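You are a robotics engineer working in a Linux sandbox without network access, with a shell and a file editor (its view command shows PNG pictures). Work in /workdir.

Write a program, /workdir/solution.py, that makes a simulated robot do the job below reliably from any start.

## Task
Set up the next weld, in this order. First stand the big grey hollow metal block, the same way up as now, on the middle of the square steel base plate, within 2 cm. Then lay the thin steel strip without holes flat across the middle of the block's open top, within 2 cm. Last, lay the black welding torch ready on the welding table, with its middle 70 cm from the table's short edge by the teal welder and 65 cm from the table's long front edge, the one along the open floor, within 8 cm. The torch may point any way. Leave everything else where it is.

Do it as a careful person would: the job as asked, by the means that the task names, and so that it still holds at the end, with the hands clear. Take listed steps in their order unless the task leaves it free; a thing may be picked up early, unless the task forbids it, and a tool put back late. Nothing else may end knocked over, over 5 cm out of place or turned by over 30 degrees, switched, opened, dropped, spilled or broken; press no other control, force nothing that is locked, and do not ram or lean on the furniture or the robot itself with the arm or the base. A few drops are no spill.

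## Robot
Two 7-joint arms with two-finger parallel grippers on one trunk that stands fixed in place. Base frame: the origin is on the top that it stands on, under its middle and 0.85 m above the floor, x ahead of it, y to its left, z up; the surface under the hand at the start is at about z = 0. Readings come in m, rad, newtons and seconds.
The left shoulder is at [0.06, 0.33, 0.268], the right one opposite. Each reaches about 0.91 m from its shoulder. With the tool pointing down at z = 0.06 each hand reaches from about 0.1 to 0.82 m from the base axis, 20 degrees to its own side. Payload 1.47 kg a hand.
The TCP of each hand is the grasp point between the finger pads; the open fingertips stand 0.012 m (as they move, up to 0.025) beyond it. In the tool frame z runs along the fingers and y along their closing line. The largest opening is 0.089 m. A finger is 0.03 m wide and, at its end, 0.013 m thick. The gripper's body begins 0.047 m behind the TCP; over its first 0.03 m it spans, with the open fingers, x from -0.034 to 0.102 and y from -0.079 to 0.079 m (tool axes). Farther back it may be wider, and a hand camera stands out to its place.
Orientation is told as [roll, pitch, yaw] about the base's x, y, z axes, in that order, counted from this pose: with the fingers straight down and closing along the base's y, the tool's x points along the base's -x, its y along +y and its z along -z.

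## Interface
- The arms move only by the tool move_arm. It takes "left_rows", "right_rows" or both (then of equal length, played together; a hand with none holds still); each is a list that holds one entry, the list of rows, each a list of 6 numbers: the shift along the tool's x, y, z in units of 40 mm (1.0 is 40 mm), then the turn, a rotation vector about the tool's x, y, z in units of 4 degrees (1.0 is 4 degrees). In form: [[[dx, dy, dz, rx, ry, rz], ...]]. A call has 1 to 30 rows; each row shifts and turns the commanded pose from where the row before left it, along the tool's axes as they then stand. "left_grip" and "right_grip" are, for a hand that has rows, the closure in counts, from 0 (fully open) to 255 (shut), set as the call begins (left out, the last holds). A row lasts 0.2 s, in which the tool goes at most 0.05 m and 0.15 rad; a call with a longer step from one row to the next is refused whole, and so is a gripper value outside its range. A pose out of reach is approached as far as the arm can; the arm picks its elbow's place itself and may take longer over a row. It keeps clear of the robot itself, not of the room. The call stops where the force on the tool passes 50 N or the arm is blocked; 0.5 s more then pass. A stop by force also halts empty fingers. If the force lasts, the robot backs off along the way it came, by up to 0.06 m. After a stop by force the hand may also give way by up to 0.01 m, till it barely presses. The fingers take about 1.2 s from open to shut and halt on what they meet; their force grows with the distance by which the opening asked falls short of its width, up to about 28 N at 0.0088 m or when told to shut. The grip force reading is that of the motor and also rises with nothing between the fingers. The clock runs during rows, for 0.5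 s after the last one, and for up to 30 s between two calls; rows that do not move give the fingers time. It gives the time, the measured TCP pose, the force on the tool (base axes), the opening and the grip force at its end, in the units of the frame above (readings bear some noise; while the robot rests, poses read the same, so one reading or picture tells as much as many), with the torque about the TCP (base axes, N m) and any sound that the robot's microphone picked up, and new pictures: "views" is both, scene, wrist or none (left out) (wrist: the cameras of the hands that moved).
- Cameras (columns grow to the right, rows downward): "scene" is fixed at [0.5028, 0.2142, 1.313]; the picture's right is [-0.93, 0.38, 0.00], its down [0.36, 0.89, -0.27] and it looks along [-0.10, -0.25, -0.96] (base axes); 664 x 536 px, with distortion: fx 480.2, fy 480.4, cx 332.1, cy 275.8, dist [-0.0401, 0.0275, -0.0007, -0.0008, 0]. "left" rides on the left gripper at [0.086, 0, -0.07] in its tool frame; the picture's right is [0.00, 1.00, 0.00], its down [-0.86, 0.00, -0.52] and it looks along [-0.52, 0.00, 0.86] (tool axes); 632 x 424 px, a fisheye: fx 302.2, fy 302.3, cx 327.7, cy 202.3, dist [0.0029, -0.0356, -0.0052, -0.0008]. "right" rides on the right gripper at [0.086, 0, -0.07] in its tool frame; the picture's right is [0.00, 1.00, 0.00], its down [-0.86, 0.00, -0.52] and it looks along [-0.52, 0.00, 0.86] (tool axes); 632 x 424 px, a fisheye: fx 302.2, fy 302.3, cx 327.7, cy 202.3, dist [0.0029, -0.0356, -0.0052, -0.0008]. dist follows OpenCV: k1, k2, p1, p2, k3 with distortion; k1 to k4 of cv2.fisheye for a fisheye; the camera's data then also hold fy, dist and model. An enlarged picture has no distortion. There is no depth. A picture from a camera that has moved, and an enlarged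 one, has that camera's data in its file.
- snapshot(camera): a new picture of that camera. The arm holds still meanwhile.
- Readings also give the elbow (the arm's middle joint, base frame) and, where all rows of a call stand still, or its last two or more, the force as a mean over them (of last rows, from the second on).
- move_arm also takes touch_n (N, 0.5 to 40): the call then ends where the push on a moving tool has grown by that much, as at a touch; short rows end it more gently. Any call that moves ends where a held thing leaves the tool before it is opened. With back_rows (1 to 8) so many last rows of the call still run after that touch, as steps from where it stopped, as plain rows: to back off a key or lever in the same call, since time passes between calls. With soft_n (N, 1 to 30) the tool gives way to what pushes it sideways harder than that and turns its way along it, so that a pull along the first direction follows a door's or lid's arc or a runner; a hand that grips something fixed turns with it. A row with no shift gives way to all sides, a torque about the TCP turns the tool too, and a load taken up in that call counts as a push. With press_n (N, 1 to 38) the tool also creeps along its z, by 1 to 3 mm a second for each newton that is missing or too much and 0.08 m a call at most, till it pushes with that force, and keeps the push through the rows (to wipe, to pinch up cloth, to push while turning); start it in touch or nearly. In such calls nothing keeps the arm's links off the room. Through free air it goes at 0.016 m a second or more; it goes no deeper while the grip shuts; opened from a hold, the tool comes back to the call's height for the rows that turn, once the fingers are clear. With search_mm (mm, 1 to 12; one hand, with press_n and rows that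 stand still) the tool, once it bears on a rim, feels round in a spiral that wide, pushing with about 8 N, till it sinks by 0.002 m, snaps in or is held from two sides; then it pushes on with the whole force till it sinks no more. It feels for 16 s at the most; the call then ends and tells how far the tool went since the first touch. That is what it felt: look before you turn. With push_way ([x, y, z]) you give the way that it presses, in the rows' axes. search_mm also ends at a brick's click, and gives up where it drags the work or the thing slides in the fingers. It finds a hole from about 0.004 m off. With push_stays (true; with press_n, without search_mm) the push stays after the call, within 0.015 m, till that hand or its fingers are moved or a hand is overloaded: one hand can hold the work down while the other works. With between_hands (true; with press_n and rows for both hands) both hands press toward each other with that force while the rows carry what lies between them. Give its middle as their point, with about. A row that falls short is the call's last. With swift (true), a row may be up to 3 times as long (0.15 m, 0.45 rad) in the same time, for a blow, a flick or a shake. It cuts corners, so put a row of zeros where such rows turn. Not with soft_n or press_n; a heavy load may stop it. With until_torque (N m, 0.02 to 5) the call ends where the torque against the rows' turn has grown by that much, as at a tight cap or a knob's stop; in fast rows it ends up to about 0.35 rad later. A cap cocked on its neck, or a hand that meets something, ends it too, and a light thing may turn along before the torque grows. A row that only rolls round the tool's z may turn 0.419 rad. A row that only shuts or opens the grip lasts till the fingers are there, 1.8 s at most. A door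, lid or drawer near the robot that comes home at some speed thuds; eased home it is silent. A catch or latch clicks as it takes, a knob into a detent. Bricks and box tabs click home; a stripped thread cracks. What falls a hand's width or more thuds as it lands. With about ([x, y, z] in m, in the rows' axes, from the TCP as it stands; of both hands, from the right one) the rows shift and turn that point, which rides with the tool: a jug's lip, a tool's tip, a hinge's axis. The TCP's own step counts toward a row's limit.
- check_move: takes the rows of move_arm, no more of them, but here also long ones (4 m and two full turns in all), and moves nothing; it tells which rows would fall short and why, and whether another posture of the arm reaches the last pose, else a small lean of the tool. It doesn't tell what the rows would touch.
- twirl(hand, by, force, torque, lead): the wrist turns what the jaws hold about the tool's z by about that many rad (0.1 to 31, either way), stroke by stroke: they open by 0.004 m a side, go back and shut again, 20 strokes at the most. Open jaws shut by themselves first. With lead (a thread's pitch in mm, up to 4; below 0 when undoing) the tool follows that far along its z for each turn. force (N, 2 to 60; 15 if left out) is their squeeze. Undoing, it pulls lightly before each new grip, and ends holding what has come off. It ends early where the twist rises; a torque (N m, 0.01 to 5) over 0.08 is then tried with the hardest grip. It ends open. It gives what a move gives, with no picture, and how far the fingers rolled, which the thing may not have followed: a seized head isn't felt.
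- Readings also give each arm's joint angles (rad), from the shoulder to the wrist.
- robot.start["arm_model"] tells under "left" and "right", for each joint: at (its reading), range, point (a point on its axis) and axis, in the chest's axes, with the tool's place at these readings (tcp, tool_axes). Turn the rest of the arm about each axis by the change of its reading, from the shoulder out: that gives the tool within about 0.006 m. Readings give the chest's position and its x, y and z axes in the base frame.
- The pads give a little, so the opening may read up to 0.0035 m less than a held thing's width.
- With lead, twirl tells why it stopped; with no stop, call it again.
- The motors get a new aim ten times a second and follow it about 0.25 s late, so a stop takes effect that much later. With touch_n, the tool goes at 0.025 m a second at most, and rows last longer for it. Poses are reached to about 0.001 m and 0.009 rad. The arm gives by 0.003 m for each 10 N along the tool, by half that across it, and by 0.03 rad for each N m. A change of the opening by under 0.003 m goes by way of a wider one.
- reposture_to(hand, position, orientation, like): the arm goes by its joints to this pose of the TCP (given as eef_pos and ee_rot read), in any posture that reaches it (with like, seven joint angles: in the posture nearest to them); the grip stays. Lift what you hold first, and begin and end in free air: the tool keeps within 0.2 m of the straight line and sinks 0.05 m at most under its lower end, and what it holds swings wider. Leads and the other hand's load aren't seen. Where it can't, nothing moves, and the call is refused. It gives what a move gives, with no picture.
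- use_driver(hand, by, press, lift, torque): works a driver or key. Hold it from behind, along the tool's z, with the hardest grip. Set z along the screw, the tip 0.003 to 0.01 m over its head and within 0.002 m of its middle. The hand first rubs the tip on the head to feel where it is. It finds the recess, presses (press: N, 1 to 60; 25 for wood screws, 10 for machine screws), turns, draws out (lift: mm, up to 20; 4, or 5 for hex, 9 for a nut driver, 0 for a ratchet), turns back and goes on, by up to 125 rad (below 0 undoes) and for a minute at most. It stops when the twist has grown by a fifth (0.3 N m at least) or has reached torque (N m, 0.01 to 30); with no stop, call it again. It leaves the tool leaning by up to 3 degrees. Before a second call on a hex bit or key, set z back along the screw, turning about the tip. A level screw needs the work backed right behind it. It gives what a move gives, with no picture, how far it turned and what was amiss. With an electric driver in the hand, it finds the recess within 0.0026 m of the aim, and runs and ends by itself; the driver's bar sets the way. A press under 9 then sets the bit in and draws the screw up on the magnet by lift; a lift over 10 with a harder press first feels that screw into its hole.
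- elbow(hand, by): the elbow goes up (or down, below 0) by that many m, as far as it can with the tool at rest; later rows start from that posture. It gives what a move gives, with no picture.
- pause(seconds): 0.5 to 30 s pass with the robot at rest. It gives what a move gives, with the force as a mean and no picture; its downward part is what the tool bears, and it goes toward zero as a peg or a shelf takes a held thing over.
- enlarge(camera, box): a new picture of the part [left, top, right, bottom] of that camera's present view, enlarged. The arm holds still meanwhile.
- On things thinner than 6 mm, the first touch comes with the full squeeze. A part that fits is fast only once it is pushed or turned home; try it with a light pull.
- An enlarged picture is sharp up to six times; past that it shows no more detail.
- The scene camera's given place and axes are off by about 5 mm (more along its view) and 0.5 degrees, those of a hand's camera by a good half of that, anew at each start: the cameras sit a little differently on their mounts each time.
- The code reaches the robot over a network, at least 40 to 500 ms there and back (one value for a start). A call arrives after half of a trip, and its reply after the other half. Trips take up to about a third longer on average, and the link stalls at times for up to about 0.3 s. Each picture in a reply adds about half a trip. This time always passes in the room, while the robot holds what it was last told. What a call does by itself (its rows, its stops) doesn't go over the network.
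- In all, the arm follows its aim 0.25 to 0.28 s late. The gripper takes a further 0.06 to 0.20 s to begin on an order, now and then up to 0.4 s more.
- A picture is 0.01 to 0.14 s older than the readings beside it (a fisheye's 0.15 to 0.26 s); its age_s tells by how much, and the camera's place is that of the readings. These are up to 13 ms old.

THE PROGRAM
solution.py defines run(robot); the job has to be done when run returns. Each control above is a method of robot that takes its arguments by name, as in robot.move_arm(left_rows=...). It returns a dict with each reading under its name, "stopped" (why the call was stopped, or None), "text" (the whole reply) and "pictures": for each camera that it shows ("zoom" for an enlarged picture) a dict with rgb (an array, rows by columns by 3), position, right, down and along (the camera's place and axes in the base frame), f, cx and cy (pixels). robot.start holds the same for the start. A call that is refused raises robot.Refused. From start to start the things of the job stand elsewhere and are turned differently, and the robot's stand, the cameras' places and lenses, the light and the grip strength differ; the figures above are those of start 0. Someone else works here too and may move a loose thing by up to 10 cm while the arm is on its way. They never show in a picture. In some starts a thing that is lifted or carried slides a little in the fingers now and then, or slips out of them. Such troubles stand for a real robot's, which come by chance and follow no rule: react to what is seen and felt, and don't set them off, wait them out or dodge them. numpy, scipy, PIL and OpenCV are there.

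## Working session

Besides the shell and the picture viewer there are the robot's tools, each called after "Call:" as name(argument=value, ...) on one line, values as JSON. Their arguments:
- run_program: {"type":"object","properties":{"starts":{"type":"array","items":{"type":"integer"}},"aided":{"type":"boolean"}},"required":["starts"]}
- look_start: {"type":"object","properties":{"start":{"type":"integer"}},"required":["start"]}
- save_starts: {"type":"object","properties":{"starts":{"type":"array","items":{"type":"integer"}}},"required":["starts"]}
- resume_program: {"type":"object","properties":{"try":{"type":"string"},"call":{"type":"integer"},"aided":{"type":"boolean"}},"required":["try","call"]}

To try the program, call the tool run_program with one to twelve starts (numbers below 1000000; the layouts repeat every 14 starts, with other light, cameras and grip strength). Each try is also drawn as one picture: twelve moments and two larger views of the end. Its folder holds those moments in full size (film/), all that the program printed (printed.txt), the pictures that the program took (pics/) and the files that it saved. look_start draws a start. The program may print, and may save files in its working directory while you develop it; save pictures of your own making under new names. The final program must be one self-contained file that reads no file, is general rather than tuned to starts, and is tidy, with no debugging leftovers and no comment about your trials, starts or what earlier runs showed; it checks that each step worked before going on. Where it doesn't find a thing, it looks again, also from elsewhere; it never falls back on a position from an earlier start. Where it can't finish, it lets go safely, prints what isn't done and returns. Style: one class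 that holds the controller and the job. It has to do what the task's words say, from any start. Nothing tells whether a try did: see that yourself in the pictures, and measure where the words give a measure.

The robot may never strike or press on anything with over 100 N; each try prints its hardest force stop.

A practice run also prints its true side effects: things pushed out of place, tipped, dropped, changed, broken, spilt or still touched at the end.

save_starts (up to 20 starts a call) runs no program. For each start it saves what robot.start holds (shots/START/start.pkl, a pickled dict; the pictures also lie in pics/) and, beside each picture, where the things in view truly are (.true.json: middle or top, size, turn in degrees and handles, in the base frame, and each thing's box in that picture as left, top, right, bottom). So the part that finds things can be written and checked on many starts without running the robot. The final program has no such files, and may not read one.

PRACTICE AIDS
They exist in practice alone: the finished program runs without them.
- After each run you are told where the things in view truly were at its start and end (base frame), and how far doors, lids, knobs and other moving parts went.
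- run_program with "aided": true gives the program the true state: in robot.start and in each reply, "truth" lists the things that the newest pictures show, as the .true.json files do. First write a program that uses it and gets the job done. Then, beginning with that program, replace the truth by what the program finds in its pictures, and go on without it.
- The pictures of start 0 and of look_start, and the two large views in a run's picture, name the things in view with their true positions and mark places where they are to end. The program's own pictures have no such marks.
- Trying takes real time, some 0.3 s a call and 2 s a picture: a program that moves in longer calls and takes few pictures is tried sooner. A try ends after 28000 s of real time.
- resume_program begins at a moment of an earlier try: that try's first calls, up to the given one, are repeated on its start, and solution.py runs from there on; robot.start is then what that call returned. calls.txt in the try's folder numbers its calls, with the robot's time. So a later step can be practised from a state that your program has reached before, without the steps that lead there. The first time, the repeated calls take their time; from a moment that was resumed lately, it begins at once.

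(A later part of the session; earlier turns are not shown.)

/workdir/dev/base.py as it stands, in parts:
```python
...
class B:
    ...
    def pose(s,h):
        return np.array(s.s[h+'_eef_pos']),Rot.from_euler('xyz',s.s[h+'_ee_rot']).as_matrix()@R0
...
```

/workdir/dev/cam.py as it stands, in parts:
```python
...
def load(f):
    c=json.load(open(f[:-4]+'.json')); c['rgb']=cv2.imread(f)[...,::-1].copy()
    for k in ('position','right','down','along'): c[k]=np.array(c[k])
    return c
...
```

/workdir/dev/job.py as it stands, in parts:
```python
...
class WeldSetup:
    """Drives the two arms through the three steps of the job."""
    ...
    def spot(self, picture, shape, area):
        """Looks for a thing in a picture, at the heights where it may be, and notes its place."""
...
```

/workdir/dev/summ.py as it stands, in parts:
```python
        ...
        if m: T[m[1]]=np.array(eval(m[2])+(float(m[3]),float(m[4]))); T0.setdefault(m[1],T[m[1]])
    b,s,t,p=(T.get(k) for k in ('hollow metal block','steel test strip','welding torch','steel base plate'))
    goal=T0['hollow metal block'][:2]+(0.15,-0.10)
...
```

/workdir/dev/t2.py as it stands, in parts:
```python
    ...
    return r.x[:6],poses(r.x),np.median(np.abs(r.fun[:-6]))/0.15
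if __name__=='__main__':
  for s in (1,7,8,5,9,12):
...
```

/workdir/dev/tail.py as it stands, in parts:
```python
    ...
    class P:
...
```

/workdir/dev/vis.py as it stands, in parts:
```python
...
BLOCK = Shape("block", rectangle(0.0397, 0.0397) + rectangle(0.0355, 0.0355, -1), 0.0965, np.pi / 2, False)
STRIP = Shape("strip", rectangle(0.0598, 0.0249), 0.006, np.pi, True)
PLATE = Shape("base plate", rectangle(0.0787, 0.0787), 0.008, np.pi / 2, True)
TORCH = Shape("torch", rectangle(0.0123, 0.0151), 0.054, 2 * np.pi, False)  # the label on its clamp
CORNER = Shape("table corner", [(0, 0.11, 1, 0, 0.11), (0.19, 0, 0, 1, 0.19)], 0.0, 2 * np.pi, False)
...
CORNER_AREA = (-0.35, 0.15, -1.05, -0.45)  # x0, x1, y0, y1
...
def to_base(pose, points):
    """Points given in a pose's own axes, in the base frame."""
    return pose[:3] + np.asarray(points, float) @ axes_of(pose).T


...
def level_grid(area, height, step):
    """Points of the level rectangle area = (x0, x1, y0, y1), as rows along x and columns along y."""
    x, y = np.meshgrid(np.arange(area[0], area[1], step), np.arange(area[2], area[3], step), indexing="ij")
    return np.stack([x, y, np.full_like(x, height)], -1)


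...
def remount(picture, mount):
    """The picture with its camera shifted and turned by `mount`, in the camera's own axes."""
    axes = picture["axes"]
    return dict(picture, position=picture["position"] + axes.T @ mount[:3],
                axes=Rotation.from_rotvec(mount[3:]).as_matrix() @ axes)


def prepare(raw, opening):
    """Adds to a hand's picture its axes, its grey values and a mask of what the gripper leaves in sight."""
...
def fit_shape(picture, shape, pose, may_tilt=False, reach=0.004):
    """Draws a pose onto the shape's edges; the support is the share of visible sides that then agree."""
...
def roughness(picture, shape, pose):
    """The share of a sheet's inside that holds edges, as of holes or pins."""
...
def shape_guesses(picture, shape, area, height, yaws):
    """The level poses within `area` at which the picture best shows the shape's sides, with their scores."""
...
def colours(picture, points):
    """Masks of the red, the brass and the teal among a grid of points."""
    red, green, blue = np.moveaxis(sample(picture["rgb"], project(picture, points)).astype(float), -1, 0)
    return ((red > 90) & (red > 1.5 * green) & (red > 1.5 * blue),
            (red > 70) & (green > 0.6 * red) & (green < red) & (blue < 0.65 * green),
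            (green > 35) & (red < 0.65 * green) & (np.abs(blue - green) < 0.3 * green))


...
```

View /workdir/v/a.png

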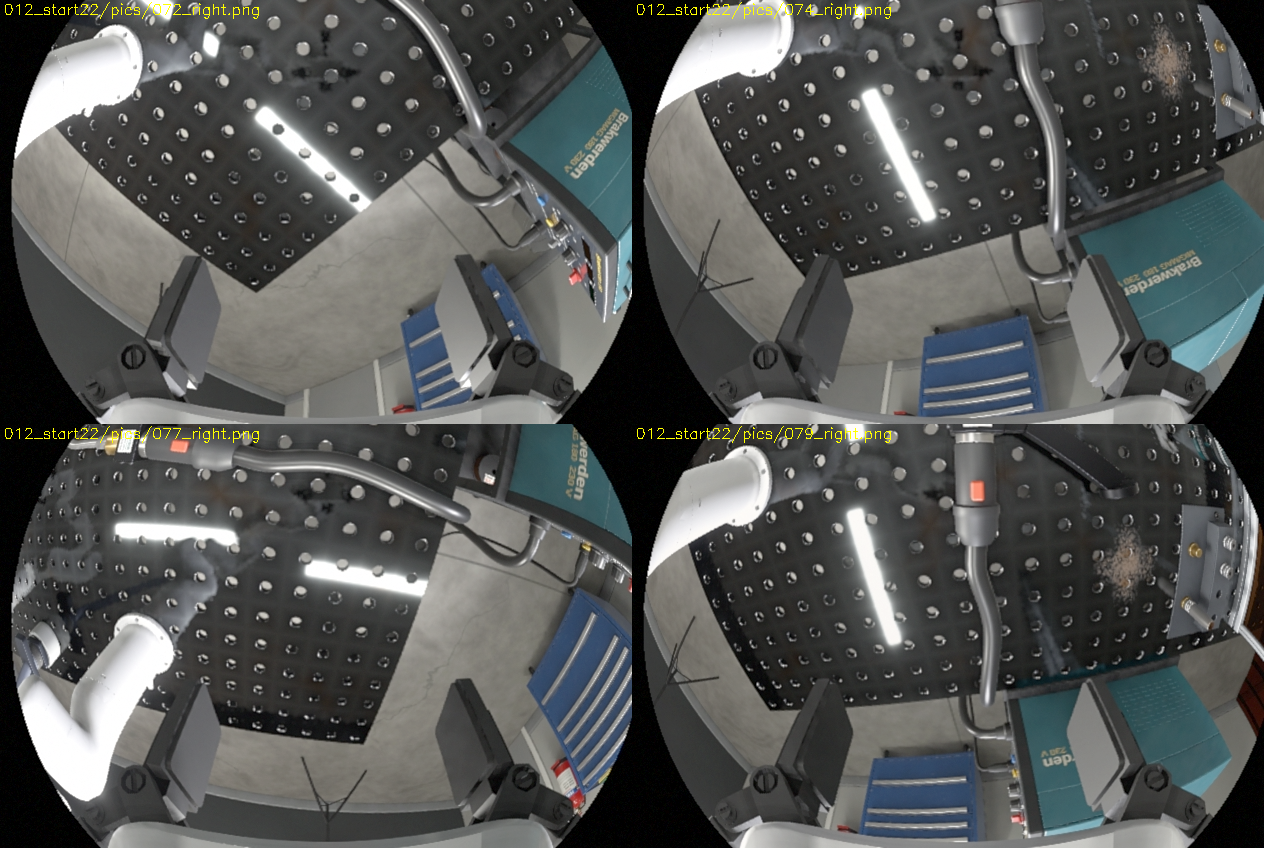

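```bash
cd /workdir/dev; cat > t6.py <<'EOF'
import sys; sys.path.insert(0,'/workdir/dev')
import cam, numpy as np, cv2, glob
from vis import *
np.set_printoptions(precision=4, suppress=True, linewidth=200)
for d in sorted(glob.glob('../runs/012_*')):
  for f in sorted(glob.glob(d+'/pics/*_right.png'))[1:5]:
    raw=cam.load(f)
    if raw['position'][1]>-0.4 or raw['position'][2]<0.35: continue
    p=prepare(raw,0.089)
    p=dict(p, grey=cv2.morphologyEx(p["grey"], cv2.MORPH_OPEN, np.ones((19, 19))))
    g,s=shape_guesses(p, CORNER, CORNER_AREA, 0, np.radians(np.arange(-24, 25, 4)))[0]
    ft=fit_shape(p,CORNER,g,reach=0.015)
    teal=colours(p, to_base(ft.pose, level_grid((0, 1, -0.6, 0), 0, 0.01)))[2].mean()
    print(f[8:],round(float(s),2),ft.pose[:4],round(ft.support,2),round(ft.visible,2),round(teal,3))
EOF
python t6.py
```

```text
012_start14/pics/070_right.png 0.66 [-0.0763 -0.7731  0.     -0.0003] 0.96 0.93 0.085
012_start14/pics/072_right.png 0.51 [-0.077  -0.7736  0.0001  0.0033] 1.0 0.63 0.314
012_start15/pics/077_right.png 0.46 [-0.1243 -0.7207  0.0001 -0.01  ] 0.95 0.67 0.13
012_start15/pics/080_right.png 0.58 [-0.1244 -0.7185  0.0003 -0.0108] 1.0 0.73 0.311
012_start16/pics/070_right.png 0.65 [-0.08   -0.7738 -0.0002  0.0009] 0.96 0.87 0.09
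012_start16/pics/072_right.png 0.51 [-0.081  -0.7767 -0.0003  0.0054] 1.0 0.63 0.314
012_start17/pics/082_right.png 0.47 [-0.1245 -0.7211  0.0001 -0.0006] 0.95 0.67 0.13
012_start17/pics/084_right.png 0.59 [-0.1265 -0.7205  0.0003 -0.0021] 1.0 0.73 0.308
012_start18/pics/084_right.png 0.46 [-0.1272 -0.724   0.0002 -0.0038] 0.95 0.67 0.126
012_start18/pics/086_right.png 0.57 [-0.129  -0.7234  0.0002 -0.0047] 1.0 0.73 0.284
012_start19/pics/069_right.png 0.42 [-0.1229 -0.7688  0.0005 -0.0087] 0.95 0.67 0.148
012_start19/pics/071_right.png 0.52 [-0.1237 -0.7683  0.0004 -0.0065] 1.0 0.63 0.305
012_start20/pics/084_right.png 0.56 [-0.1255 -0.67    0.0002 -0.0034] 0.96 0.77 0.121
012_start20/pics/086_right.png 0.63 [-0.1275 -0.671   0.0002 -0.0029] 0.96 0.87 0.315
012_start21/pics/107_right.png 0.74 [-0.0734 -0.6738  0.0006  0.    ] 0.96 0.93 0.054
012_start21/pics/109_right.png 0.67 [-0.0748 -0.6715  0.0002 -0.004 ] 0.96 0.93 0.288
012_start22/pics/072_right.png 0.45 [-0.1295 -0.5643  0.0002  0.0006] 0.63 1.0 0.1
012_start22/pics/074_right.png 0.5 [-0.1313 -0.7741  0.0004  0.0036] 1.0 0.6 0.292
012_start22/pics/077_right.png 0.87 [-0.1246 -0.7721  0.0005 -0.0032] 1.0 1.0 0.039
012_start24/pics/118_right.png 0.46 [-0.1219 -0.5136  0.0001  0.0036] 0.6 1.0 0.089
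012_start24/pics/120_right.png 0.58 [-0.1244 -0.7222  0.0003 -0.0047] 1.0 0.73 0.321
012_start25/pics/083_right.png 0.47 [-0.1185 -0.7226  0.0002 -0.0046] 0.95 0.67 0.124
012_start25/pics/086_right.png 0.58 [-0.1187 -0.721   0.0002 -0.0029] 1.0 0.77 0.298
```

```bash
cd /workdir; f(){ cut -c1-200 | sed 's/ q \[[^]]*\]//; s/ T \[[^]]*\]//'; }; awk '/>> pick block/{f=1} />> find left strip/{f=0} f' runs/012_start23/log.txt | f | grep -v "left_grip': 0\|>> find\|>> let_go" | head -90
```

```text
>> pick block
21 t=39.8 l 10  [0.3671, 0.1289, 0.1793] [-0.1  0.  89.9] F [-0.08, -0.15, -0.06] w 0.0889 
22 t=41.1 l 3  [0.3673, 0.1293, 0.1432] [ 0.2 -0.1 90. ] F [0.29, -0.18, -0.46] w 0.0889 
      TRUTH hollow metal block [0.317, 0.132, 0.048] -85.0 0
   spot#9 block None 0.3s
24 t=43.5 l 5  [0.3689, 0.1291, 0.2265] [ 0.2 -0.3 89.4] F [0.0, 0.28, 0.35] w 0.0889 
   spot#10 block [0.316  0.132  0.0966 4.8    0.     0.    ] err [-1. -0.] 0.5s
26 t=45.8 l 4  [0.3165, 0.1317, 0.2274] [-0.2  0.1 94.8] F [-0.62, -0.27, -0.13] w 0.0889 
   spot#11 block [0.3153 0.1316 0.0971 4.9    0.     0.    ] err [-1.7 -0.4] 0.6s
28 t=49.7 l 11  [0.5454, 0.393, 0.1793] [ 0.2  0.  90.1] F [0.53, 0.46, 0.07] w 0.0889 
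   spot#12 base plate [0.5426 0.3918 0.0082 0.1    0.     0.    ] err [-1.4 -0.2] 0.7s
>> pick block
31 t=54.6 l 11  [0.3143, 0.1329, 0.1791] [ 0.   0.  94.5] F [-0.37, -0.37, 0.38] w 0.0889 
32 t=55.9 l 3  [0.3143, 0.1323, 0.1423] [ 0.  0. 95.] F [0.47, -0.18, -0.7] w 0.0889 
   spot#13 block [0.3154 0.132  0.0963 4.9    0.     0.    ] err [-1.6  0. ] 0.2s
34 t=61.2 l 20 {'touch_n': 5} [0.3151, 0.1318, 0.0651] [ 0.1  0.  95. ] F [-0.4, 0.5, -0.3] w 0.0889 
35 t=63.2 l 1 {'left_grip': 255} [0.315, 0.1317, 0.0661] [-0.1  0.1 95. ] F [1.32, 0.53, 1.81] w 0.08 
      TRUTH hollow metal block [0.315, 0.132, 0.048] -85.0 0
36 t=64.7 l 4  [0.315, 0.1313, 0.0947] [ 0.   0.1 95.1] F [-0.63, 0.34, -8.29] w 0.08 
      TRUTH hollow metal block [0.315, 0.131, 0.077] -85.0 0
37 t=69.4 l 16  [0.5422, 0.3909, 0.0942] [ 0.  -0.4 90. ] F [-0.66, -0.36, -0.26] w 0.08 
      TRUTH hollow metal block [0.542, 0.341, 0.071] -90.0 36
      TRUTH steel base plate [0.545, 0.393, 0.004] -90.0 0
>> set_down left 0.06050000000000001
38 t=70.9 l 9 {'touch_n': 7} [0.5437, 0.3922, 0.0933] [ 0.1 -0.1 89.8] F [0.6, 1.4, 0.1] w 0.08 stopped in row 4 (left hand): the force on
      TRUTH hollow metal block [0.544, 0.342, 0.071] -90.0 37
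      TRUTH hollow metal block [0.543, 0.298, 0.054] -90.0 9
40 t=74.9 l 6  [0.5433, 0.3917, 0.1773] [ 0.1 -0.2 89.9] F [0.03, -0.48, 0.06] w 0.0889 
41 t=76.4 l 4  [0.5399, 0.3915, 0.2344] [ 0.   0.2 90.4] F [-0.55, -0.33, 0.33] w 0.0889 
   spot#14 block [ 0.5414  0.2907  0.1024 89.8    -6.      1.9   ] err [-1.6 -7.3] 0.9s
43 t=79.4 l 5  [0.5416, 0.2914, 0.2316] [-0.3  0.1 89.8] F [0.24, -0.45, -0.01] w 0.0889 
   spot#15 block [ 0.5415  0.2905  0.1013 89.5    -8.6     0.7   ] err [-1.5 -7.5] 0.9s
45 t=82.4 l 5  [0.5437, 0.3933, 0.181] [-0.2  0.  90. ] F [0.44, 0.61, -0.09] w 0.0889 
   spot#16 base plate [ 0.5432  0.3901  0.0095 -0.1     0.      0.    ] err [-1.8 -2.9] 0.8s
>> pick block
48 t=86.1 l 5  [0.5421, 0.2807, 0.1796] [ 0.6 -8.5 89.5] F [-0.06, -0.44, 0.0] w 0.0889 
49 t=87.5 l 3  [0.5414, 0.2824, 0.1467] [ 0.7 -8.9 89.5] F [0.13, 0.19, -0.55] w 0.0889 
   spot#17 block None 0.7s
51 t=90.2 l 5  [0.5418, 0.2922, 0.2317] [ 0.2 -0.1 89.7] F [-0.08, 0.08, 0.06] w 0.0889 
   spot#18 block None 1.1s
53 t=94.4 l 10  [0.3802, 0.0799, 0.3202] [ 0.  -0.2 90.2] F [-0.11, -0.1, 0.17] w 0.0889 
   spot#19 block None 3.3s
55 t=100.5 l 9  [0.3811, 0.3318, 0.3195] [-0.1  0.  90.1] F [-0.08, 0.78, 0.02] w 0.0889 
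   spot#20 block [ 0.541   0.29    0.1013 89.6    -9.2    -0.5   ] err [-2. -8.] 0.2s
57 t=103.2 l 7  [0.5399, 0.2875, 0.2332] [ 0.1  0.4 89.6] F [0.76, 0.17, -0.08] w 0.0889 
   spot#21 block [ 0.5414  0.29    0.1017 -0.4     0.1     9.2   ] err [-1.6 -8. ] 0.2s
59 t=105.4 l 5  [0.5416, 0.3905, 0.1793] [ 0.   0.2 89.8] F [0.02, -0.01, 0.08] w 0.0889 
   spot#22 base plate [ 0.5431  0.3899  0.0096 -0.2     0.      0.    ] err [-1.9 -3.1] 0.5s
>> pick block
62 t=108.9 l 5  [0.5427, 0.2813, 0.1792] [ 0.2 -9.4 89.5] F [0.03, -0.26, 0.07] w 0.0889 
63 t=110.2 l 3  [0.5423, 0.283, 0.1472] [ 0.2 -9.3 89.6] F [0.45, -0.19, -0.26] w 0.0889 
   spot#23 block [ 0.5416  0.2902  0.1018 -0.5     0.1     9.4   ] err [-1.4 -7.8] 0.6s
65 t=115.9 l 20 {'touch_n': 5} [0.5418, 0.2957, 0.0682] [ 0.2 -9.3 89.6] F [-0.2, 0.0, 0.4] w 0.0889 
66 t=118.0 l 1 {'left_grip': 255} [0.5413, 0.2953, 0.0686] [ 0.1 -9.3 89.5] F [1.17, -1.07, 0.5] w 0.0801 
      TRUTH hollow metal block [0.541, 0.298, 0.054] -90.0 9
67 t=119.5 l 4  [0.5413, 0.2955, 0.0933] [-0.3 -0.1 89.4] F [-0.02, -0.01, -8.5] w 0.0801 
      TRUTH hollow metal block [0.541, 0.296, 0.079] -91.0 0
68 t=121.4 l 6  [0.5428, 0.3906, 0.0924] [ 0.1  0.2 89.6] F [-0.15, 0.03, -8.91] w 0.0801 
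      TRUTH hollow metal block [0.543, 0.391, 0.078] -90.0 0
>> set_down left 0.06050000000000001
69 t=123.9 l 9 {'touch_n': 7} [0.5439, 0.3893, 0.0709] [ 0.1  0.1 89.6] F [-0.5, 0.5, -8.4] w 0.0801 stopped in row 9 (left hand): the force 
      TRUTH hollow metal block [0.544, 0.39, 0.056] -90.0 0
      TRUTH hollow metal block [0.545, 0.39, 0.056] -90.0 0
71 t=127.4 l 7  [0.5437, 0.39, 0.1795] [ 0.1  0.1 89.6] F [-0.06, 0.01, 0.0] w 0.0886 
72 t=128.9 l 4  [0.5427, 0.3904, 0.2349] [-0.1 -0.2 90.1] F [-0.15, -0.24, 0.69] w 0.0886 
   spot#24 block [ 0.5435  0.3898  0.1047 -0.4     0.      0.    ] err [-1.5 -0.2] 0.3s
74 t=131.0 l 4  [0.5438, 0.3907, 0.18] [ 0.2 -0.1 89.6] F [0.42, 0.18, 0.07] w 0.0886 
   spot#25 base plate [ 0.5431  0.3934  0.0096 89.9     0.      0.    ] err [-1.9  0.4] 0.5s
```

```bash
cd /workdir; f(){ cut -c1-230 | sed 's/ q \[[^]]*\]//; s/ T \[[^]]*\]//; s/ F \[[^,]*,[^,]*,/ Fz/'; }; for s in 21 24; do echo == $s; awk '/>> find left strip/{f=1} /recognise_corner/{f=0} f' runs/012_start$s/log.txt | f | grep  "spot\|TRUTH\|>> pick\|>> drag\|touch_n\|255\|stopped" | cut -c1-150; done
```

```text
== 21
   spot#13 strip [ 0.3281  0.4398  0.0124 90.      0.      0.    ] err [  5.1 -11.2] 3.3s
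   spot#14 strip [ 0.3241  0.4519  0.0043 89.6     0.      0.    ] err [1.1 0.9] 0.3s
>> pick strip
      TRUTH steel test strip [0.26, 0.418, 0.003] -84.0 0
      TRUTH steel test strip [0.257, 0.417, 0.003] -84.0 0
   spot#15 strip None 0.6s
   spot#16 strip [ 0.2583  0.4176  0.0045 95.8     0.      0.    ] err [1.3 0.6] 0.5s
   spot#17 strip [ 0.2586  0.4171  0.0047 95.6     0.      0.    ] err [1.6 0.1] 0.7s
>> drag_strip [0.06 0.33] 0.28
   spot#18 strip [ 0.2573  0.4172  0.0052 96.      0.      0.    ] err [0.3 0.2] 0.6s
51 t=90.6 l 1 {'left_grip': 255} [0.2916, 0.4315, 0.0615] [ 26.1   0.  113.9] Fz -0.15] w 0.0 
52 t=93.3 l 12 {'touch_n': 4} [0.2778, 0.426, 0.0312] [ 26.2   0.  114. ] Fz 0.0] w 0.0 stopped in row 11 (left hand): the force on the tool changed b
      TRUTH steel test strip [0.317, 0.442, 0.003] -84.0 0
   spot#19 strip [ 0.3183  0.4422  0.0061 95.8     0.      0.    ] err [1.3 0.2] 0.5s
>> pick strip
   spot#20 strip [ 0.3181  0.4415  0.0062 95.7     0.      0.    ] err [ 1.1 -0.5] 0.2s
62 t=109.2 l 9 {'touch_n': 3} [0.3176, 0.4419, 0.0214] [ 0.   0.  95.7] Fz 4.8] w 0.058 stopped in row 9 (left hand): the force on the tool changed by
64 t=112.2 l 1 {'left_grip': 255} [0.3181, 0.4419, 0.0228] [ 0.   0.  95.7] Fz 0.48] w 0.0498 
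      TRUTH steel test strip [0.318, 0.442, 0.003] -84.0 0
65 t=115.3 l 11  [0.3169, 0.4423, 0.1524] [ 0.1 -0.1 95.7] Fz 0.21] w 0.0 stopped in row 11 (left hand): the held thing left the tool; the commanded p
      TRUTH steel test strip [0.324, 0.445, 0.003] -80.0 0
   spot#21 strip [  0.3257   0.445    0.0053 100.       0.       0.    ] err [1.7 0. ] 0.5s
>> pick strip
   spot#22 strip [  0.3248   0.4455   0.0048 100.       0.       0.    ] err [0.8 0.5] 0.3s
73 t=125.8 l 9 {'touch_n': 3} [0.3255, 0.4456, 0.02] [  0.   -0.2 100.1] Fz 1.0] w 0.0652 stopped in row 9 (left hand): the force on the tool changed 
75 t=128.9 l 1 {'left_grip': 255} [0.3244, 0.4456, 0.0231] [  0.   -0.3 100.2] Fz 0.49] w 0.0501 
      TRUTH steel test strip [0.325, 0.445, 0.003] -80.0 0
      TRUTH steel test strip [0.325, 0.445, 0.131] -80.0 0
      TRUTH steel test strip [0.596, 0.393, 0.131] -91.0 0
78 t=137.3 l 10 {'touch_n': 3} [0.5969, 0.3933, 0.1275] [ 0.   0.1 89.4] Fz -2.0] w 0.0501 stopped in row 8 (left hand): the force on the tool changed
      TRUTH steel test strip [0.597, 0.392, 0.108] -91.0 0
   spot#23 strip [ 0.5977  0.3915  0.1109 89.1     0.      0.    ] err [ 0.7 -0.5] 0.3s
== 24
   spot#12 strip [ 0.2013  0.3296  0.0067 89.4     0.      0.    ] err [ 2.3 -1.4] 3.4s
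   spot#13 strip [ 0.1976  0.3323  0.0034 89.6     0.      0.    ] err [-1.4  1.3] 0.7s
>> drag_strip [0.06 0.33] 0.28
   spot#14 strip [ 0.1979  0.3321  0.0048 89.8     0.      0.    ] err [-1.1  1.1] 0.7s
42 t=88.3 l 1 {'left_grip': 255} [0.2357, 0.3315, 0.0614] [25.9 -0.1 90.9] Fz -0.01] w 0.0 
43 t=91.5 l 13 {'touch_n': 4} [0.2178, 0.3331, 0.0313] [26.   0.  90.9] Fz 1.2] w 0.0 stopped in row 11 (left hand): the force on the tool changed by 
      TRUTH steel test strip [0.341, 0.333, 0.003] -90.0 0
   spot#15 strip [ 0.34    0.3341  0.0041 89.6     0.      0.    ] err [-1.   1.1] 0.7s
>> pick strip
   spot#16 strip [ 0.3398  0.3346  0.0053 89.7     0.      0.    ] err [-1.2  1.6] 0.3s
53 t=112.5 l 9 {'touch_n': 3} [0.3405, 0.3344, 0.0202] [ 0.   0.  89.7] Fz 2.0] w 0.0646 stopped in row 9 (left hand): the force on the tool changed b
55 t=116.4 l 1 {'left_grip': 255} [0.3404, 0.3344, 0.023] [ 0.   0.2 89.7] Fz 0.28] w 0.0501 
      TRUTH steel test strip [0.341, 0.334, 0.003] -90.0 0
56 t=119.6 l 11  [0.3406, 0.3345, 0.153] [-0.3  0.2 89.6] Fz -1.12] w 0.0117 stopped in row 11 (left hand): the held thing left the tool; the commande
      TRUTH steel test strip [0.347, 0.332, 0.003] -100.0 0
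   spot#17 strip [ 0.3464  0.3318  0.0054 79.9     0.      0.    ] err [-0.6 -0.2] 0.6s
>> pick strip
   spot#18 strip [ 0.3463  0.3329  0.0053 80.      0.      0.    ] err [-0.7  0.9] 0.2s
64 t=132.8 l 9 {'touch_n': 3} [0.3472, 0.3327, 0.0203] [ 0.   0.1 79.9] Fz 2.6] w 0.0636 stopped in row 9 (left hand): the force on the tool changed b
66 t=137.1 l 1 {'left_grip': 255} [0.3471, 0.3336, 0.0231] [ 0.1  0.  80. ] Fz 0.42] w 0.0499 
      TRUTH steel test strip [0.348, 0.332, 0.132] -100.0 0
68 t=142.9 l 10  [0.5411, 0.3436, 0.1541] [ 0.   0.  89.6] Fz 1.33] w 0.0101 stopped in row 10 (left hand): the held thing left the tool; the commande
      TRUTH steel test strip [0.524, 0.341, 0.108] -91.0 0
   spot#19 strip [ 0.5238  0.3417  0.1098 88.7     0.      0.    ] err [-0.2  0.7] 0.8s
>> pick strip
   spot#20 strip None 1.0s
   spot#21 strip [ 0.5234  0.3411  0.1095 88.5     0.      0.    ] err [-0.6  0.1] 0.3s
>> pick strip
   spot#22 strip [ 0.5235  0.3417  0.11   88.9    -1.2     3.8   ] err [-0.5  0.7] 0.3s
81 t=163.3 l 9 {'touch_n': 3} [0.5252, 0.34, 0.1203] [ 3.8 -1.3 88.7] Fz -0.5] w 0.0647 
83 t=166.9 l 1 {'left_grip': 255} [0.5247, 0.341, 0.1274] [ 3.7 -1.1 88.8] Fz 0.13] w 0.0501 
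      TRUTH steel test strip [0.523, 0.341, 0.108] -91.0 0
      TRUTH steel test strip [0.524, 0.34, 0.133] -91.0 4
      TRUTH steel test strip [0.544, 0.342, 0.132] -90.0 4
86 t=172.5 l 10 {'touch_n': 3} [0.5451, 0.3431, 0.1294] [ 0.1  0.  89.8] Fz -2.3] w 0.0501 stopped in row 8 (left hand): the force on the tool changed
      TRUTH steel test strip [0.545, 0.343, 0.109] -90.0 3
      TRUTH steel test strip [0.545, 0.343, 0.108] -90.0 0
   spot#23 strip [ 0.5445  0.3434  0.1105 89.8     0.      0.    ] err [-0.5  0.4] 0.3s
```

```bash
cd /workdir; for s in 15 17 20; do echo == $s; grep -B4 -A3 "spot.*None" runs/012_start$s/log.txt | cut -c1-110; done; grep -n "stopped" runs/012_start23/log.txt | sed 's/.*stopped/stopped/' | sort | uniq -c; cat runs/012_start23/calls.txt | sed -n 36,39p | cut -c1-300
```

```text
== 15
39 t=68.0 l 1 {'left_grip': 70} [0.2948, 0.3355, 0.1798] [-0.2 -0.1 89.8] F [-0.05, -0.14, -0.01] T [0.0, -0.0
40 t=69.8 l 6  [0.29, 0.3487, 0.0518] [ 0.1  0.  89.8] F [0.63, 0.1, -0.19] T [0.03, 0.0, -0.02] w 0.0648 q [ 
      TRUTH steel test strip [0.306, 0.42, 0.003] -89.0 0
      TRUTH steel test strip [0.308, 0.429, 0.003] -89.0 0
   spot#14 strip None 0.5s
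>> find left strip
42 t=72.2 l 6  [0.2917, 0.349, 0.1797] [ 0.   0.  89.8] F [-0.34, 0.35, 0.65] T [0.0, -0.02, 0.02] w 0.0648 q 
      TRUTH steel test strip [0.31, 0.438, 0.003] -89.0 0
== 17
   spot#4 block [ 0.3686  0.0794  0.095  89.8     0.      0.    ] err [-1.4 -0.6] 0.2s
11 t=21.9 l 17  [0.3689, 0.0824, 0.1806] [ 0.  -0.1 90. ] F [0.08, -0.07, -0.19] T [0.02, -0.02, -0.04] w 0.08
12 t=23.2 l 3  [0.369, 0.0829, 0.1574] [ 0.  -0.1 90.1] F [0.31, 0.17, -0.25] T [-0.03, -0.01, -0.02] w 0.0887
      TRUTH hollow metal block [0.421, 0.1, 0.048] -83.0 0
   spot#5 block None 0.5s
>> find left block
14 t=25.3 l 4  [0.3691, 0.0793, 0.2252] [-0.1  0.2 89.6] F [0.04, 0.37, 0.28] T [0.01, 0.02, 0.04] w 0.0887 q 
   spot#6 block [0.4187 0.1014 0.0963 7.4    0.     0.    ] err [-2.3  1.4] 0.5s
== 20
   spot#4 block [0.3714 0.1318 0.0964 0.3    0.     0.    ] err [1.4 1.8] 0.2s
11 t=26.3 l 17  [0.3719, 0.1282, 0.1799] [ 0.  -0.2 90.6] F [-0.13, 0.05, -0.12] T [-0.03, 0.03, -0.01] w 0.08
12 t=27.9 l 3  [0.3716, 0.1293, 0.1564] [-0.1 -0.1 90.2] F [0.32, -0.2, -0.41] T [-0.03, -0.01, -0.04] w 0.088
      TRUTH hollow metal block [0.417, 0.16, 0.048] -84.0 0
   spot#5 block None 0.5s
>> find left block
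14 t=31.0 l 4  [0.3712, 0.1298, 0.2267] [-0.1 -0.1 90.2] F [-0.54, -0.03, 0.46] T [-0.03, -0.01, 0.01] w 0.088
   spot#6 block [0.4179 0.1589 0.0968 6.2    0.     0.    ] err [ 0.9 -1.1] 0.4s
      2 stopped in row 11 (left hand): the force on the tool changed by as much as was asked; the commanded pose now lies on the row's line, as far along as the tool got
      2 stopped in row 12 (left hand): the force on the tool changed by as much as was asked; the commanded pose now lies on the row's line, as far along as the tool got
      1 stopped in row 19 (left hand): the held thing left the tool; the commanded pose is now the measured one
      1 stopped in row 4 (left hand): the force on the tool changed by as much as was asked; the commanded pose now lies on the row's line, as far along as the tool got
      1 stopped in row 5 (left hand): the arm was blocked (arm near the robot's body); the commanded pose is now the measured one
      2 stopped in row 9 (left hand): the force on the tool changed by as much as was asked; the commanded pose now lies on the row's line, as far along as the tool got
36 64.7 s move_arm
37 69.4 s move_arm
38 70.9 s move_arm
39 73.0 s move_arm
```

```bash
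cd /workdir/dev; cat > rep.py <<'EOF'
"""Replays logged looks. usage: rep.py [-v] runs..."""
import sys; sys.path.insert(0,'/workdir/dev')
import cam, numpy as np, cv2, glob, pickle
src=open('/workdir/dev/vis.py').read()+open('/workdir/dev/job.py').read()
exec(src)
np.set_printoptions(precision=4, suppress=True, linewidth=200)
SH={s.name:s for s in (BLOCK,STRIP,PLATE,TORCH)}
NAMES = {'block': 'hollow metal block', 'strip': 'steel test strip', 'base plate': 'steel base plate', 'torch': 'welding torch'}
def looks(d):
    files=[f for f in sorted(glob.glob(d+'/pics/*.png')) if '/000_' not in f]
    for L in pickle.load(open(d+'/looks.pkl','rb')):
        L['file']=files[L['shot']-1]
        yield L
def pic(L): return remount(prepare(cam.load(L['file']),L['opening']),L['mount'])
def redo(L):
    w=WeldSetup.__new__(WeldSetup); w.places={k:v.copy() for k,v in L['places'].items()}
    return w.spot(pic(L),SH[L['shape']],L['area'])
if __name__=='__main__':
    ims=[]
    for d in sys.argv[1:]:
        for L in looks(d):
            if L['result'] is not None: continue
            s=SH[L['shape']]; t=L['truth'].get(NAMES[s.name]); last=L['places'].get(s.name); p=pic(L)
            print(d[5:],L['shot'],s.name,'truth',t and (t['centre'],t['tilt']),'area',np.round(L['area'],2),'redo',redo(L))
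            if last is not None:
                f=fit_shape(p,s,last,True); print('     from last',f.pose,round(f.support,2),round(f.visible,2),round(roughness(p,s,f.pose),2))
            im=p['rgb'][...,::-1].copy(); im=(255*(im/255)**0.7).astype(np.uint8); im[p['clear']<1]//=2
            cv2.putText(im,f"{d[5:]} #{L['shot']}",(5,20),0,.7,(0,255,255),2); ims.append(cv2.resize(im,None,fx=.66,fy=.66,interpolation=cv2.INTER_AREA))
    while len(ims)%4: ims.append(ims[0]*0)
    if ims: cv2.imwrite('/workdir/v/a.png',np.vstack([np.hstack(ims[i:i+4]) for i in range(0,len(ims),4)]))
EOF
cd /workdir; python dev/rep.py runs/012_start23 runs/012_start24
```

```text
012_start23 9 block truth ([0.317, 0.132, 0.048], 0) area [0.35 0.39 0.11 0.15] redo None
     from last [ 0.3688  0.1292  0.0996  0.004   0.0568 -0.0111] 0.34 1.0 0.33
012_start23 17 block truth ([0.543, 0.298, 0.054], 9) area [0.52 0.56 0.27 0.31] redo None
     from last [ 0.5412  0.2906  0.1013  1.5598 -0.1664 -0.0025] 0.98 1.0 0.16
012_start23 18 block truth ([0.543, 0.298, 0.054], 9) area [0.41 0.67 0.16 0.42] redo None
     from last [ 0.5413  0.29    0.1016  1.5581 -0.1608 -0.024 ] 1.0 1.0 0.31
012_start23 19 block truth ([0.543, 0.298, 0.054], 9) area [ 0.05  0.8  -0.25  0.7 ] redo None
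     from last [ 0.5364  0.2787  0.1133  1.5681 -0.1645 -0.0536] 1.0 0.27 0.36
012_start23 34 strip truth ([0.452, 0.346, 0.009], 170) area [0.32 0.58 0.22 0.48] redo None
     from last [ 0.4501  0.3446  0.0118  1.7574  0.0206 -0.1661] 1.0 1.0 0.0
012_start23 36 strip truth ([0.452, 0.346, 0.009], 170) area [0.32 0.58 0.22 0.48] redo None
     from last [ 0.4504  0.3448  0.0117  1.7575  0.0194 -0.1669] 0.95 1.0 0.0
012_start23 38 strip truth ([0.452, 0.346, 0.009], 170) area [0.32 0.58 0.22 0.48] redo None
     from last [ 0.4505  0.3445  0.0117  1.7586  0.0192 -0.1671] 0.98 1.0 0.0
012_start24 20 strip truth ([0.524, 0.341, 0.108], 0) area [0.5  0.54 0.32 0.36] redo None
     from last [ 0.5229  0.3411  0.1116  1.5737 -0.0099  0.1298] 0.8 1.0 0.0
```

View /workdir/v/a.png

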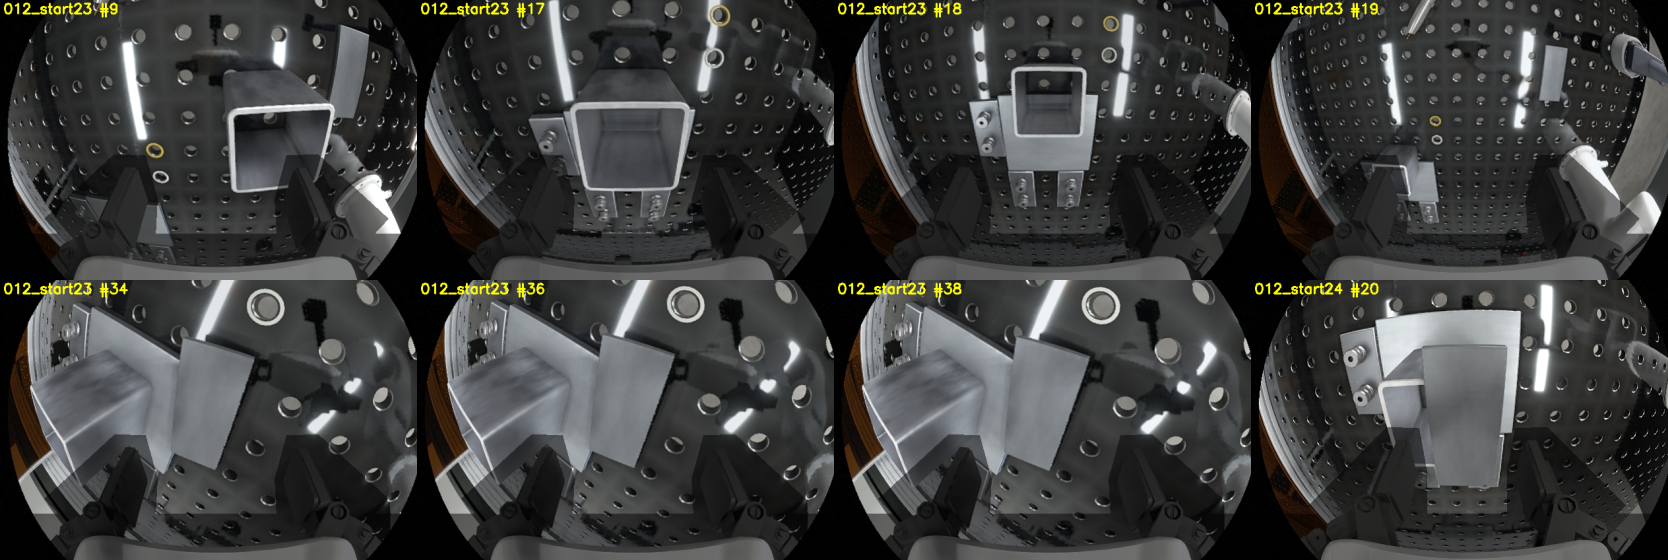

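```bash
cd /workdir/dev; nproc; cat > bench.py <<'EOF'
import sys; sys.path.insert(0,'/workdir/dev')
from rep import *
from multiprocessing import Pool
cv2.setNumThreads(1)
def one(L):
    s=SH[L['shape']]
    if s is TORCH: return []
    t=L['truth'].get(NAMES[s.name]); out=[]
    if t is None: return []
    G=globals(); import rep
    def rec(picture, shape, area, height, last=None):
        for n,(g,sc) in enumerate(shape_guesses(picture, shape, area, height, np.arange(0, shape.period, np.radians(4)))):
            f=fit_shape(picture,shape,g,shape is not PLATE); f2=fit_shape(picture,shape,f.pose,shape is not PLATE)
            def err(f):
                c=to_base(f.pose,(0,0,-{'block':0.048,'strip':0.003,'base plate':0.004}[shape.name])); return np.linalg.norm((c-t['centre'])*(1,1,.5))
            out.append((L['file'][5:],L['shot'],s.name,n,round(height,3),float(sc),f.support,f.visible,err(f),f2.support,f2.visible,err(f2),roughness(picture,shape,f2.pose) if shape.plain else 0,t['tilt']))
    rep.recognise=rec
    redo(L); return out
if __name__=='__main__':
    Ls=[L for d in sys.argv[1:] for L in looks(d)]
    with Pool() as P: R=sum(P.map(one,Ls,4),[])
    pickle.dump(R,open('/workdir/v/bench.pkl','wb'))
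EOF
cat > bench2.py <<'EOF'
import pickle,numpy as np
R=pickle.load(open('/workdir/v/bench.pkl','rb'))
fmt=lambda r:f"{r[0][4:]:32s}#{r[1]} n{r[3]} h{r[4]} sc {r[5]:.2f} | sup {r[6]:.2f} vis {r[7]:.2f} e{r[8]*1000:.0f} | sup {r[9]:.2f} vis {r[10]:.2f} e{r[11]*1000:.0f} rough {r[12]:.3f} tilt {r[13]}"
for name in ('block','strip','base plate'):
    T=[r for r in R if r[2]==name and r[11]<0.014 and r[3]==0 and r[10]>=.5]; F=[r for r in R if r[2]==name and r[11]>=0.014 and r[10]>=.5 and r[12]<0.06]
    print(name,len(T),len(F),'max true rough',max(r[12] for r in T))
    for r in sorted(T,key=lambda r:r[9]+r[5]/r[10])[:7]: print('  T',fmt(r))
    for r in sorted(F,key=lambda r:-(r[9]+.3*r[5]/r[10]))[:7]: print('  F',fmt(r))
EOF
cd /workdir; time python dev/bench.py runs/012_*; python dev/bench2.py
```

```text
2
block 140 232 max true rough 0
  T start23/pics/065_left.png       #18 n0 h0.097 sc 0.23 | sup 0.72 vis 1.00 e12 | sup 0.72 vis 1.00 e11 rough 0.000 tilt 9
  T start23/pics/062_left.png       #17 n0 h0.097 sc 0.38 | sup 0.75 vis 1.00 e3 | sup 0.76 vis 1.00 e3 rough 0.000 tilt 9
  T start23/pics/062_left.png       #17 n0 h0.101 sc 0.45 | sup 0.68 vis 1.00 e4 | sup 0.69 vis 1.00 e4 rough 0.000 tilt 9
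  T start23/pics/080_left.png       #23 n0 h0.102 sc 0.44 | sup 0.71 vis 1.00 e3 | sup 0.72 vis 1.00 e3 rough 0.000 tilt 9
  T start23/pics/055_left.png       #15 n0 h0.097 sc 0.23 | sup 1.00 vis 1.00 e2 | sup 1.00 vis 1.00 e2 rough 0.000 tilt 9
  T start23/pics/080_left.png       #23 n0 h0.097 sc 0.36 | sup 0.97 vis 1.00 e1 | sup 0.97 vis 1.00 e1 rough 0.000 tilt 9
  T start25/pics/041_left.png       #10 n0 h0.097 sc 0.36 | sup 0.99 vis 1.00 e2 | sup 0.99 vis 1.00 e2 rough 0.000 tilt 0
  F start24/pics/010_left.png       #3 n2 h0.097 sc 0.24 | sup 0.75 vis 1.00 e20 | sup 0.76 vis 1.00 e20 rough 0.000 tilt 0
  F start22/pics/006_left.png       #1 n1 h0.097 sc 0.36 | sup 0.72 vis 1.00 e23 | sup 0.72 vis 1.00 e23 rough 0.000 tilt 0
  F start24/pics/010_left.png       #3 n2 h0.101 sc 0.24 | sup 0.74 vis 1.00 e20 | sup 0.75 vis 1.00 e20 rough 0.000 tilt 0
  F start19/pics/005_left.png       #1 n1 h0.097 sc 0.38 | sup 0.71 vis 1.00 e23 | sup 0.71 vis 1.00 e23 rough 0.000 tilt 0
  F start16/pics/006_left.png       #1 n1 h0.097 sc 0.34 | sup 0.60 vis 1.00 e17 | sup 0.70 vis 1.00 e16 rough 0.000 tilt 0
  F start23/pics/005_left.png       #1 n2 h0.097 sc 0.35 | sup 0.69 vis 1.00 e74 | sup 0.69 vis 1.00 e74 rough 0.000 tilt 0
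  F start25/pics/005_left.png       #1 n2 h0.097 sc 0.32 | sup 0.69 vis 1.00 e15 | sup 0.69 vis 1.00 e16 rough 0.000 tilt 0
strip 102 119 max true rough 0.021442495126705652
  T start24/pics/097_left.png       #20 n0 h0.111 sc 0.32 | sup 0.82 vis 1.00 e1 | sup 0.78 vis 1.00 e1 rough 0.000 tilt 0
  T start24/pics/097_left.png       #20 n0 h0.11 sc 0.32 | sup 0.80 vis 1.00 e1 | sup 0.80 vis 1.00 e2 rough 0.000 tilt 0
  T start17/pics/078_left.png       #20 n0 h0.11 sc 0.28 | sup 0.90 vis 1.00 e1 | sup 0.90 vis 1.00 e1 rough 0.001 tilt 0
  T start20/pics/080_left.png       #20 n0 h0.111 sc 0.32 | sup 0.87 vis 1.00 e1 | sup 0.88 vis 1.00 e2 rough 0.000 tilt 0
  T start20/pics/080_left.png       #20 n0 h0.111 sc 0.32 | sup 0.87 vis 1.00 e1 | sup 0.88 vis 1.00 e2 rough 0.000 tilt 0
  T start15/pics/074_left.png       #18 n0 h0.11 sc 0.31 | sup 0.92 vis 1.00 e2 | sup 0.92 vis 1.00 e2 rough 0.000 tilt 0
  T start15/pics/074_left.png       #18 n0 h0.11 sc 0.31 | sup 0.92 vis 1.00 e2 | sup 0.92 vis 1.00 e2 rough 0.000 tilt 0
  F start23/pics/133_left.png       #34 n0 h0.006 sc 0.44 | sup 0.78 vis 1.00 e14 | sup 0.87 vis 1.00 e17 rough 0.000 tilt 170
  F start23/pics/119_left.png       #31 n0 h0.111 sc 0.12 | sup 0.90 vis 1.00 e176 | sup 0.92 vis 1.00 e182 rough 0.022 tilt 171
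  F start23/pics/172_left.png       #43 n0 h0.111 sc 0.11 | sup 0.93 vis 1.00 e178 | sup 0.92 vis 1.00 e181 rough 0.023 tilt 170
  F start23/pics/149_left.png       #38 n0 h0.006 sc 0.44 | sup 0.80 vis 1.00 e15 | sup 0.82 vis 1.00 e23 rough 0.000 tilt 170
  F start23/pics/186_left.png       #46 n0 h0.111 sc 0.10 | sup 0.92 vis 1.00 e178 | sup 0.92 vis 1.00 e183 rough 0.024 tilt 170
  F start23/pics/141_left.png       #36 n0 h0.006 sc 0.44 | sup 0.80 vis 1.00 e15 | sup 0.80 vis 1.00 e15 rough 0.000 tilt 170
  F start23/pics/149_left.png       #38 n1 h0.111 sc 0.11 | sup 0.92 vis 1.00 e191 | sup 0.90 vis 1.00 e217 rough 0.040 tilt 170
base plate 39 10 max true rough 0.003972194637537239
  T start23/pics/058_left.png       #16 n0 h0.008 sc 0.31 | sup 1.00 vis 0.75 e3 | sup 1.00 vis 0.75 e3 rough 0.000 tilt 0
  T start23/pics/075_left.png       #22 n0 h0.008 sc 0.31 | sup 1.00 vis 0.75 e4 | sup 1.00 vis 0.75 e4 rough 0.000 tilt 0
  T start15/pics/043_left.png       #11 n0 h0.008 sc 0.35 | sup 1.00 vis 0.75 e1 | sup 1.00 vis 0.75 e1 rough 0.001 tilt 0
  T start18/pics/043_left.png       #11 n0 h0.008 sc 0.35 | sup 1.00 vis 0.75 e1 | sup 1.00 vis 0.75 e1 rough 0.000 tilt 0
  T start22/pics/045_left.png       #11 n0 h0.008 sc 0.35 | sup 1.00 vis 0.75 e1 | sup 1.00 vis 0.75 e1 rough 0.000 tilt 0
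  T start24/pics/044_left.png       #11 n0 h0.008 sc 0.36 | sup 1.00 vis 0.75 e1 | sup 1.00 vis 0.75 e1 rough 0.001 tilt 0
  T start20/pics/058_left.png       #16 n0 h0.008 sc 0.35 | sup 1.00 vis 0.73 e1 | sup 1.00 vis 0.73 e1 rough 0.001 tilt 0
  F start23/pics/094_left.png       #25 n1 h0.008 sc 0.28 | sup 0.76 vis 0.75 e25 | sup 0.76 vis 0.75 e25 rough 0.000 tilt 0
  F start19/pics/043_left.png       #11 n1 h0.008 sc 0.27 | sup 0.73 vis 0.75 e27 | sup 0.73 vis 0.75 e27 rough 0.000 tilt 0
  F start16/pics/044_left.png       #11 n1 h0.008 sc 0.29 | sup 0.71 vis 0.75 e28 | sup 0.71 vis 0.75 e28 rough 0.000 tilt 0
  F start14/pics/044_left.png       #11 n1 h0.008 sc 0.29 | sup 0.71 vis 0.75 e29 | sup 0.71 vis 0.75 e29 rough 0.025 tilt 0
  F start24/pics/044_left.png       #11 n1 h0.008 sc 0.23 | sup 0.73 vis 0.75 e29 | sup 0.73 vis 0.75 e29 rough 0.000 tilt 0
  F start17/pics/057_left.png       #16 n1 h0.008 sc 0.29 | sup 0.69 vis 0.75 e31 | sup 0.69 vis 0.75 e31 rough 0.000 tilt 0
  F start22/pics/045_left.png       #11 n1 h0.008 sc 0.23 | sup 0.71 vis 0.75 e28 | sup 0.71 vis 0.75 e28 rough 0.000 tilt 0
real	2m44.009s
user	5m11.114s
sys	0m4.918s
```

```bash
cd /workdir; for s in 14 15 16 17 18 19 20 21 24 25; do awk '/right_grip.: 255/{f=1;next} /set_down right/{f=0} f' runs/012_start$s/log.txt | grep -o "F \[[^]]*\]" | tr '\n' ' '; echo; done; grep -n "^9[4589] \|^13[123] " runs/012_start23/log.txt | grep -o "t=[0-9.]*\|q \[.*\]" | paste - -; python - <<'EOF'
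import pickle
s=pickle.load(open('/workdir/shots/0/start.pkl','rb'))
print([j['range'] for j in s['arm_model']['left']['joints']] if 'joints' in s['arm_model']['left'] else s['arm_model']['left'])
EOF
```

```text
F [-0.59, -4.27, -13.97] F [-0.17, -6.67, -14.13] 
F [-0.84, -3.6, -13.51] F [-0.5, -7.33, -14.47] 
F [-0.5, -3.91, -13.49] F [-0.12, -6.91, -14.05] 
F [-0.23, -4.08, -13.08] F [-0.26, -7.06, -14.0] 
F [-0.46, -4.77, -13.56] F [-0.03, -7.85, -14.09] 
F [-0.54, -4.12, -13.48] F [-0.61, -6.41, -14.13] 
F [-0.99, -4.45, -13.54] F [-0.29, -6.84, -14.29] 
F [-0.59, -4.08, -13.62] F [-0.28, -6.81, -13.8] 
F [-0.82, -4.19, -13.3] F [-0.58, -7.37, -14.2] 
F [-0.72, -3.86, -14.0] F [-0.88, -7.29, -14.01] 
t=168.3	q [ 0.1 -1.   0.2  3.  -0.2  0.8 -0.8]
t=170.6	q [-1.  -0.3  1.   2.9 -0.7 -0.1 -0.4]
t=176.5	q [-1.7 -0.4  1.7  2.9 -0.7 -0.3 -0.4]
t=178.2	q [-1.7 -0.4  1.7  2.9 -0.7 -0.3 -0.3]
t=232.1	q [-2.1 -0.3  2.   2.6 -2.1 -0.1  0.9]
t=235.6	q [-1.1 -0.3  1.2  2.8 -2.2 -0.   1.2]
t=236.8	q [-0.9 -0.7  1.1  2.9 -2.2 -0.4  1.3]
{'at': [1.41633, -0.43441, -1.06064, 2.19685, -0.40579, 1.19677, -2.58763], 'range': [[-3.05433, 3.05433], [-2.02458, 2.05949], [-3.05433, 3.05433], [-0.05236, 3.15905], [-3.05433, 3.05433], [-1.65806, 3.10669], [-3.05433, 3.05433]], 'point': [[0.06, 0.33, 0.0], [0.06, 0.33, 0.0], [0.041, 0.4518, 0.2658], [0.0899, 0.4359, 0.2766], [0.3993, 0.2805, 0.2179], [0.3993, 0.2805, 0.2179], [0.464, 0.2406, 0.121]], 'axis': [[0.0, 0.0, -1.0], [0.9881, 0.1538, 0.0], [0.0647, -0.4158, -0.9071], [0.3609, 0.8573, -0.3672], [-0.7919, 0.4896, 0.365], [0.5261, 0.8505, 0.0004], [-0.0005, -0.0001, 1.0]], 'slides': [False, False, False, False, False, False, False], 'tcp': [0.464, 0.2406, -0.0288], 'tool_axes': [[-1.0, 0.0, -0.0005], [0.0, 1.0, 0.0001], [0.0005, 0.0001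, -1.0]]}
```

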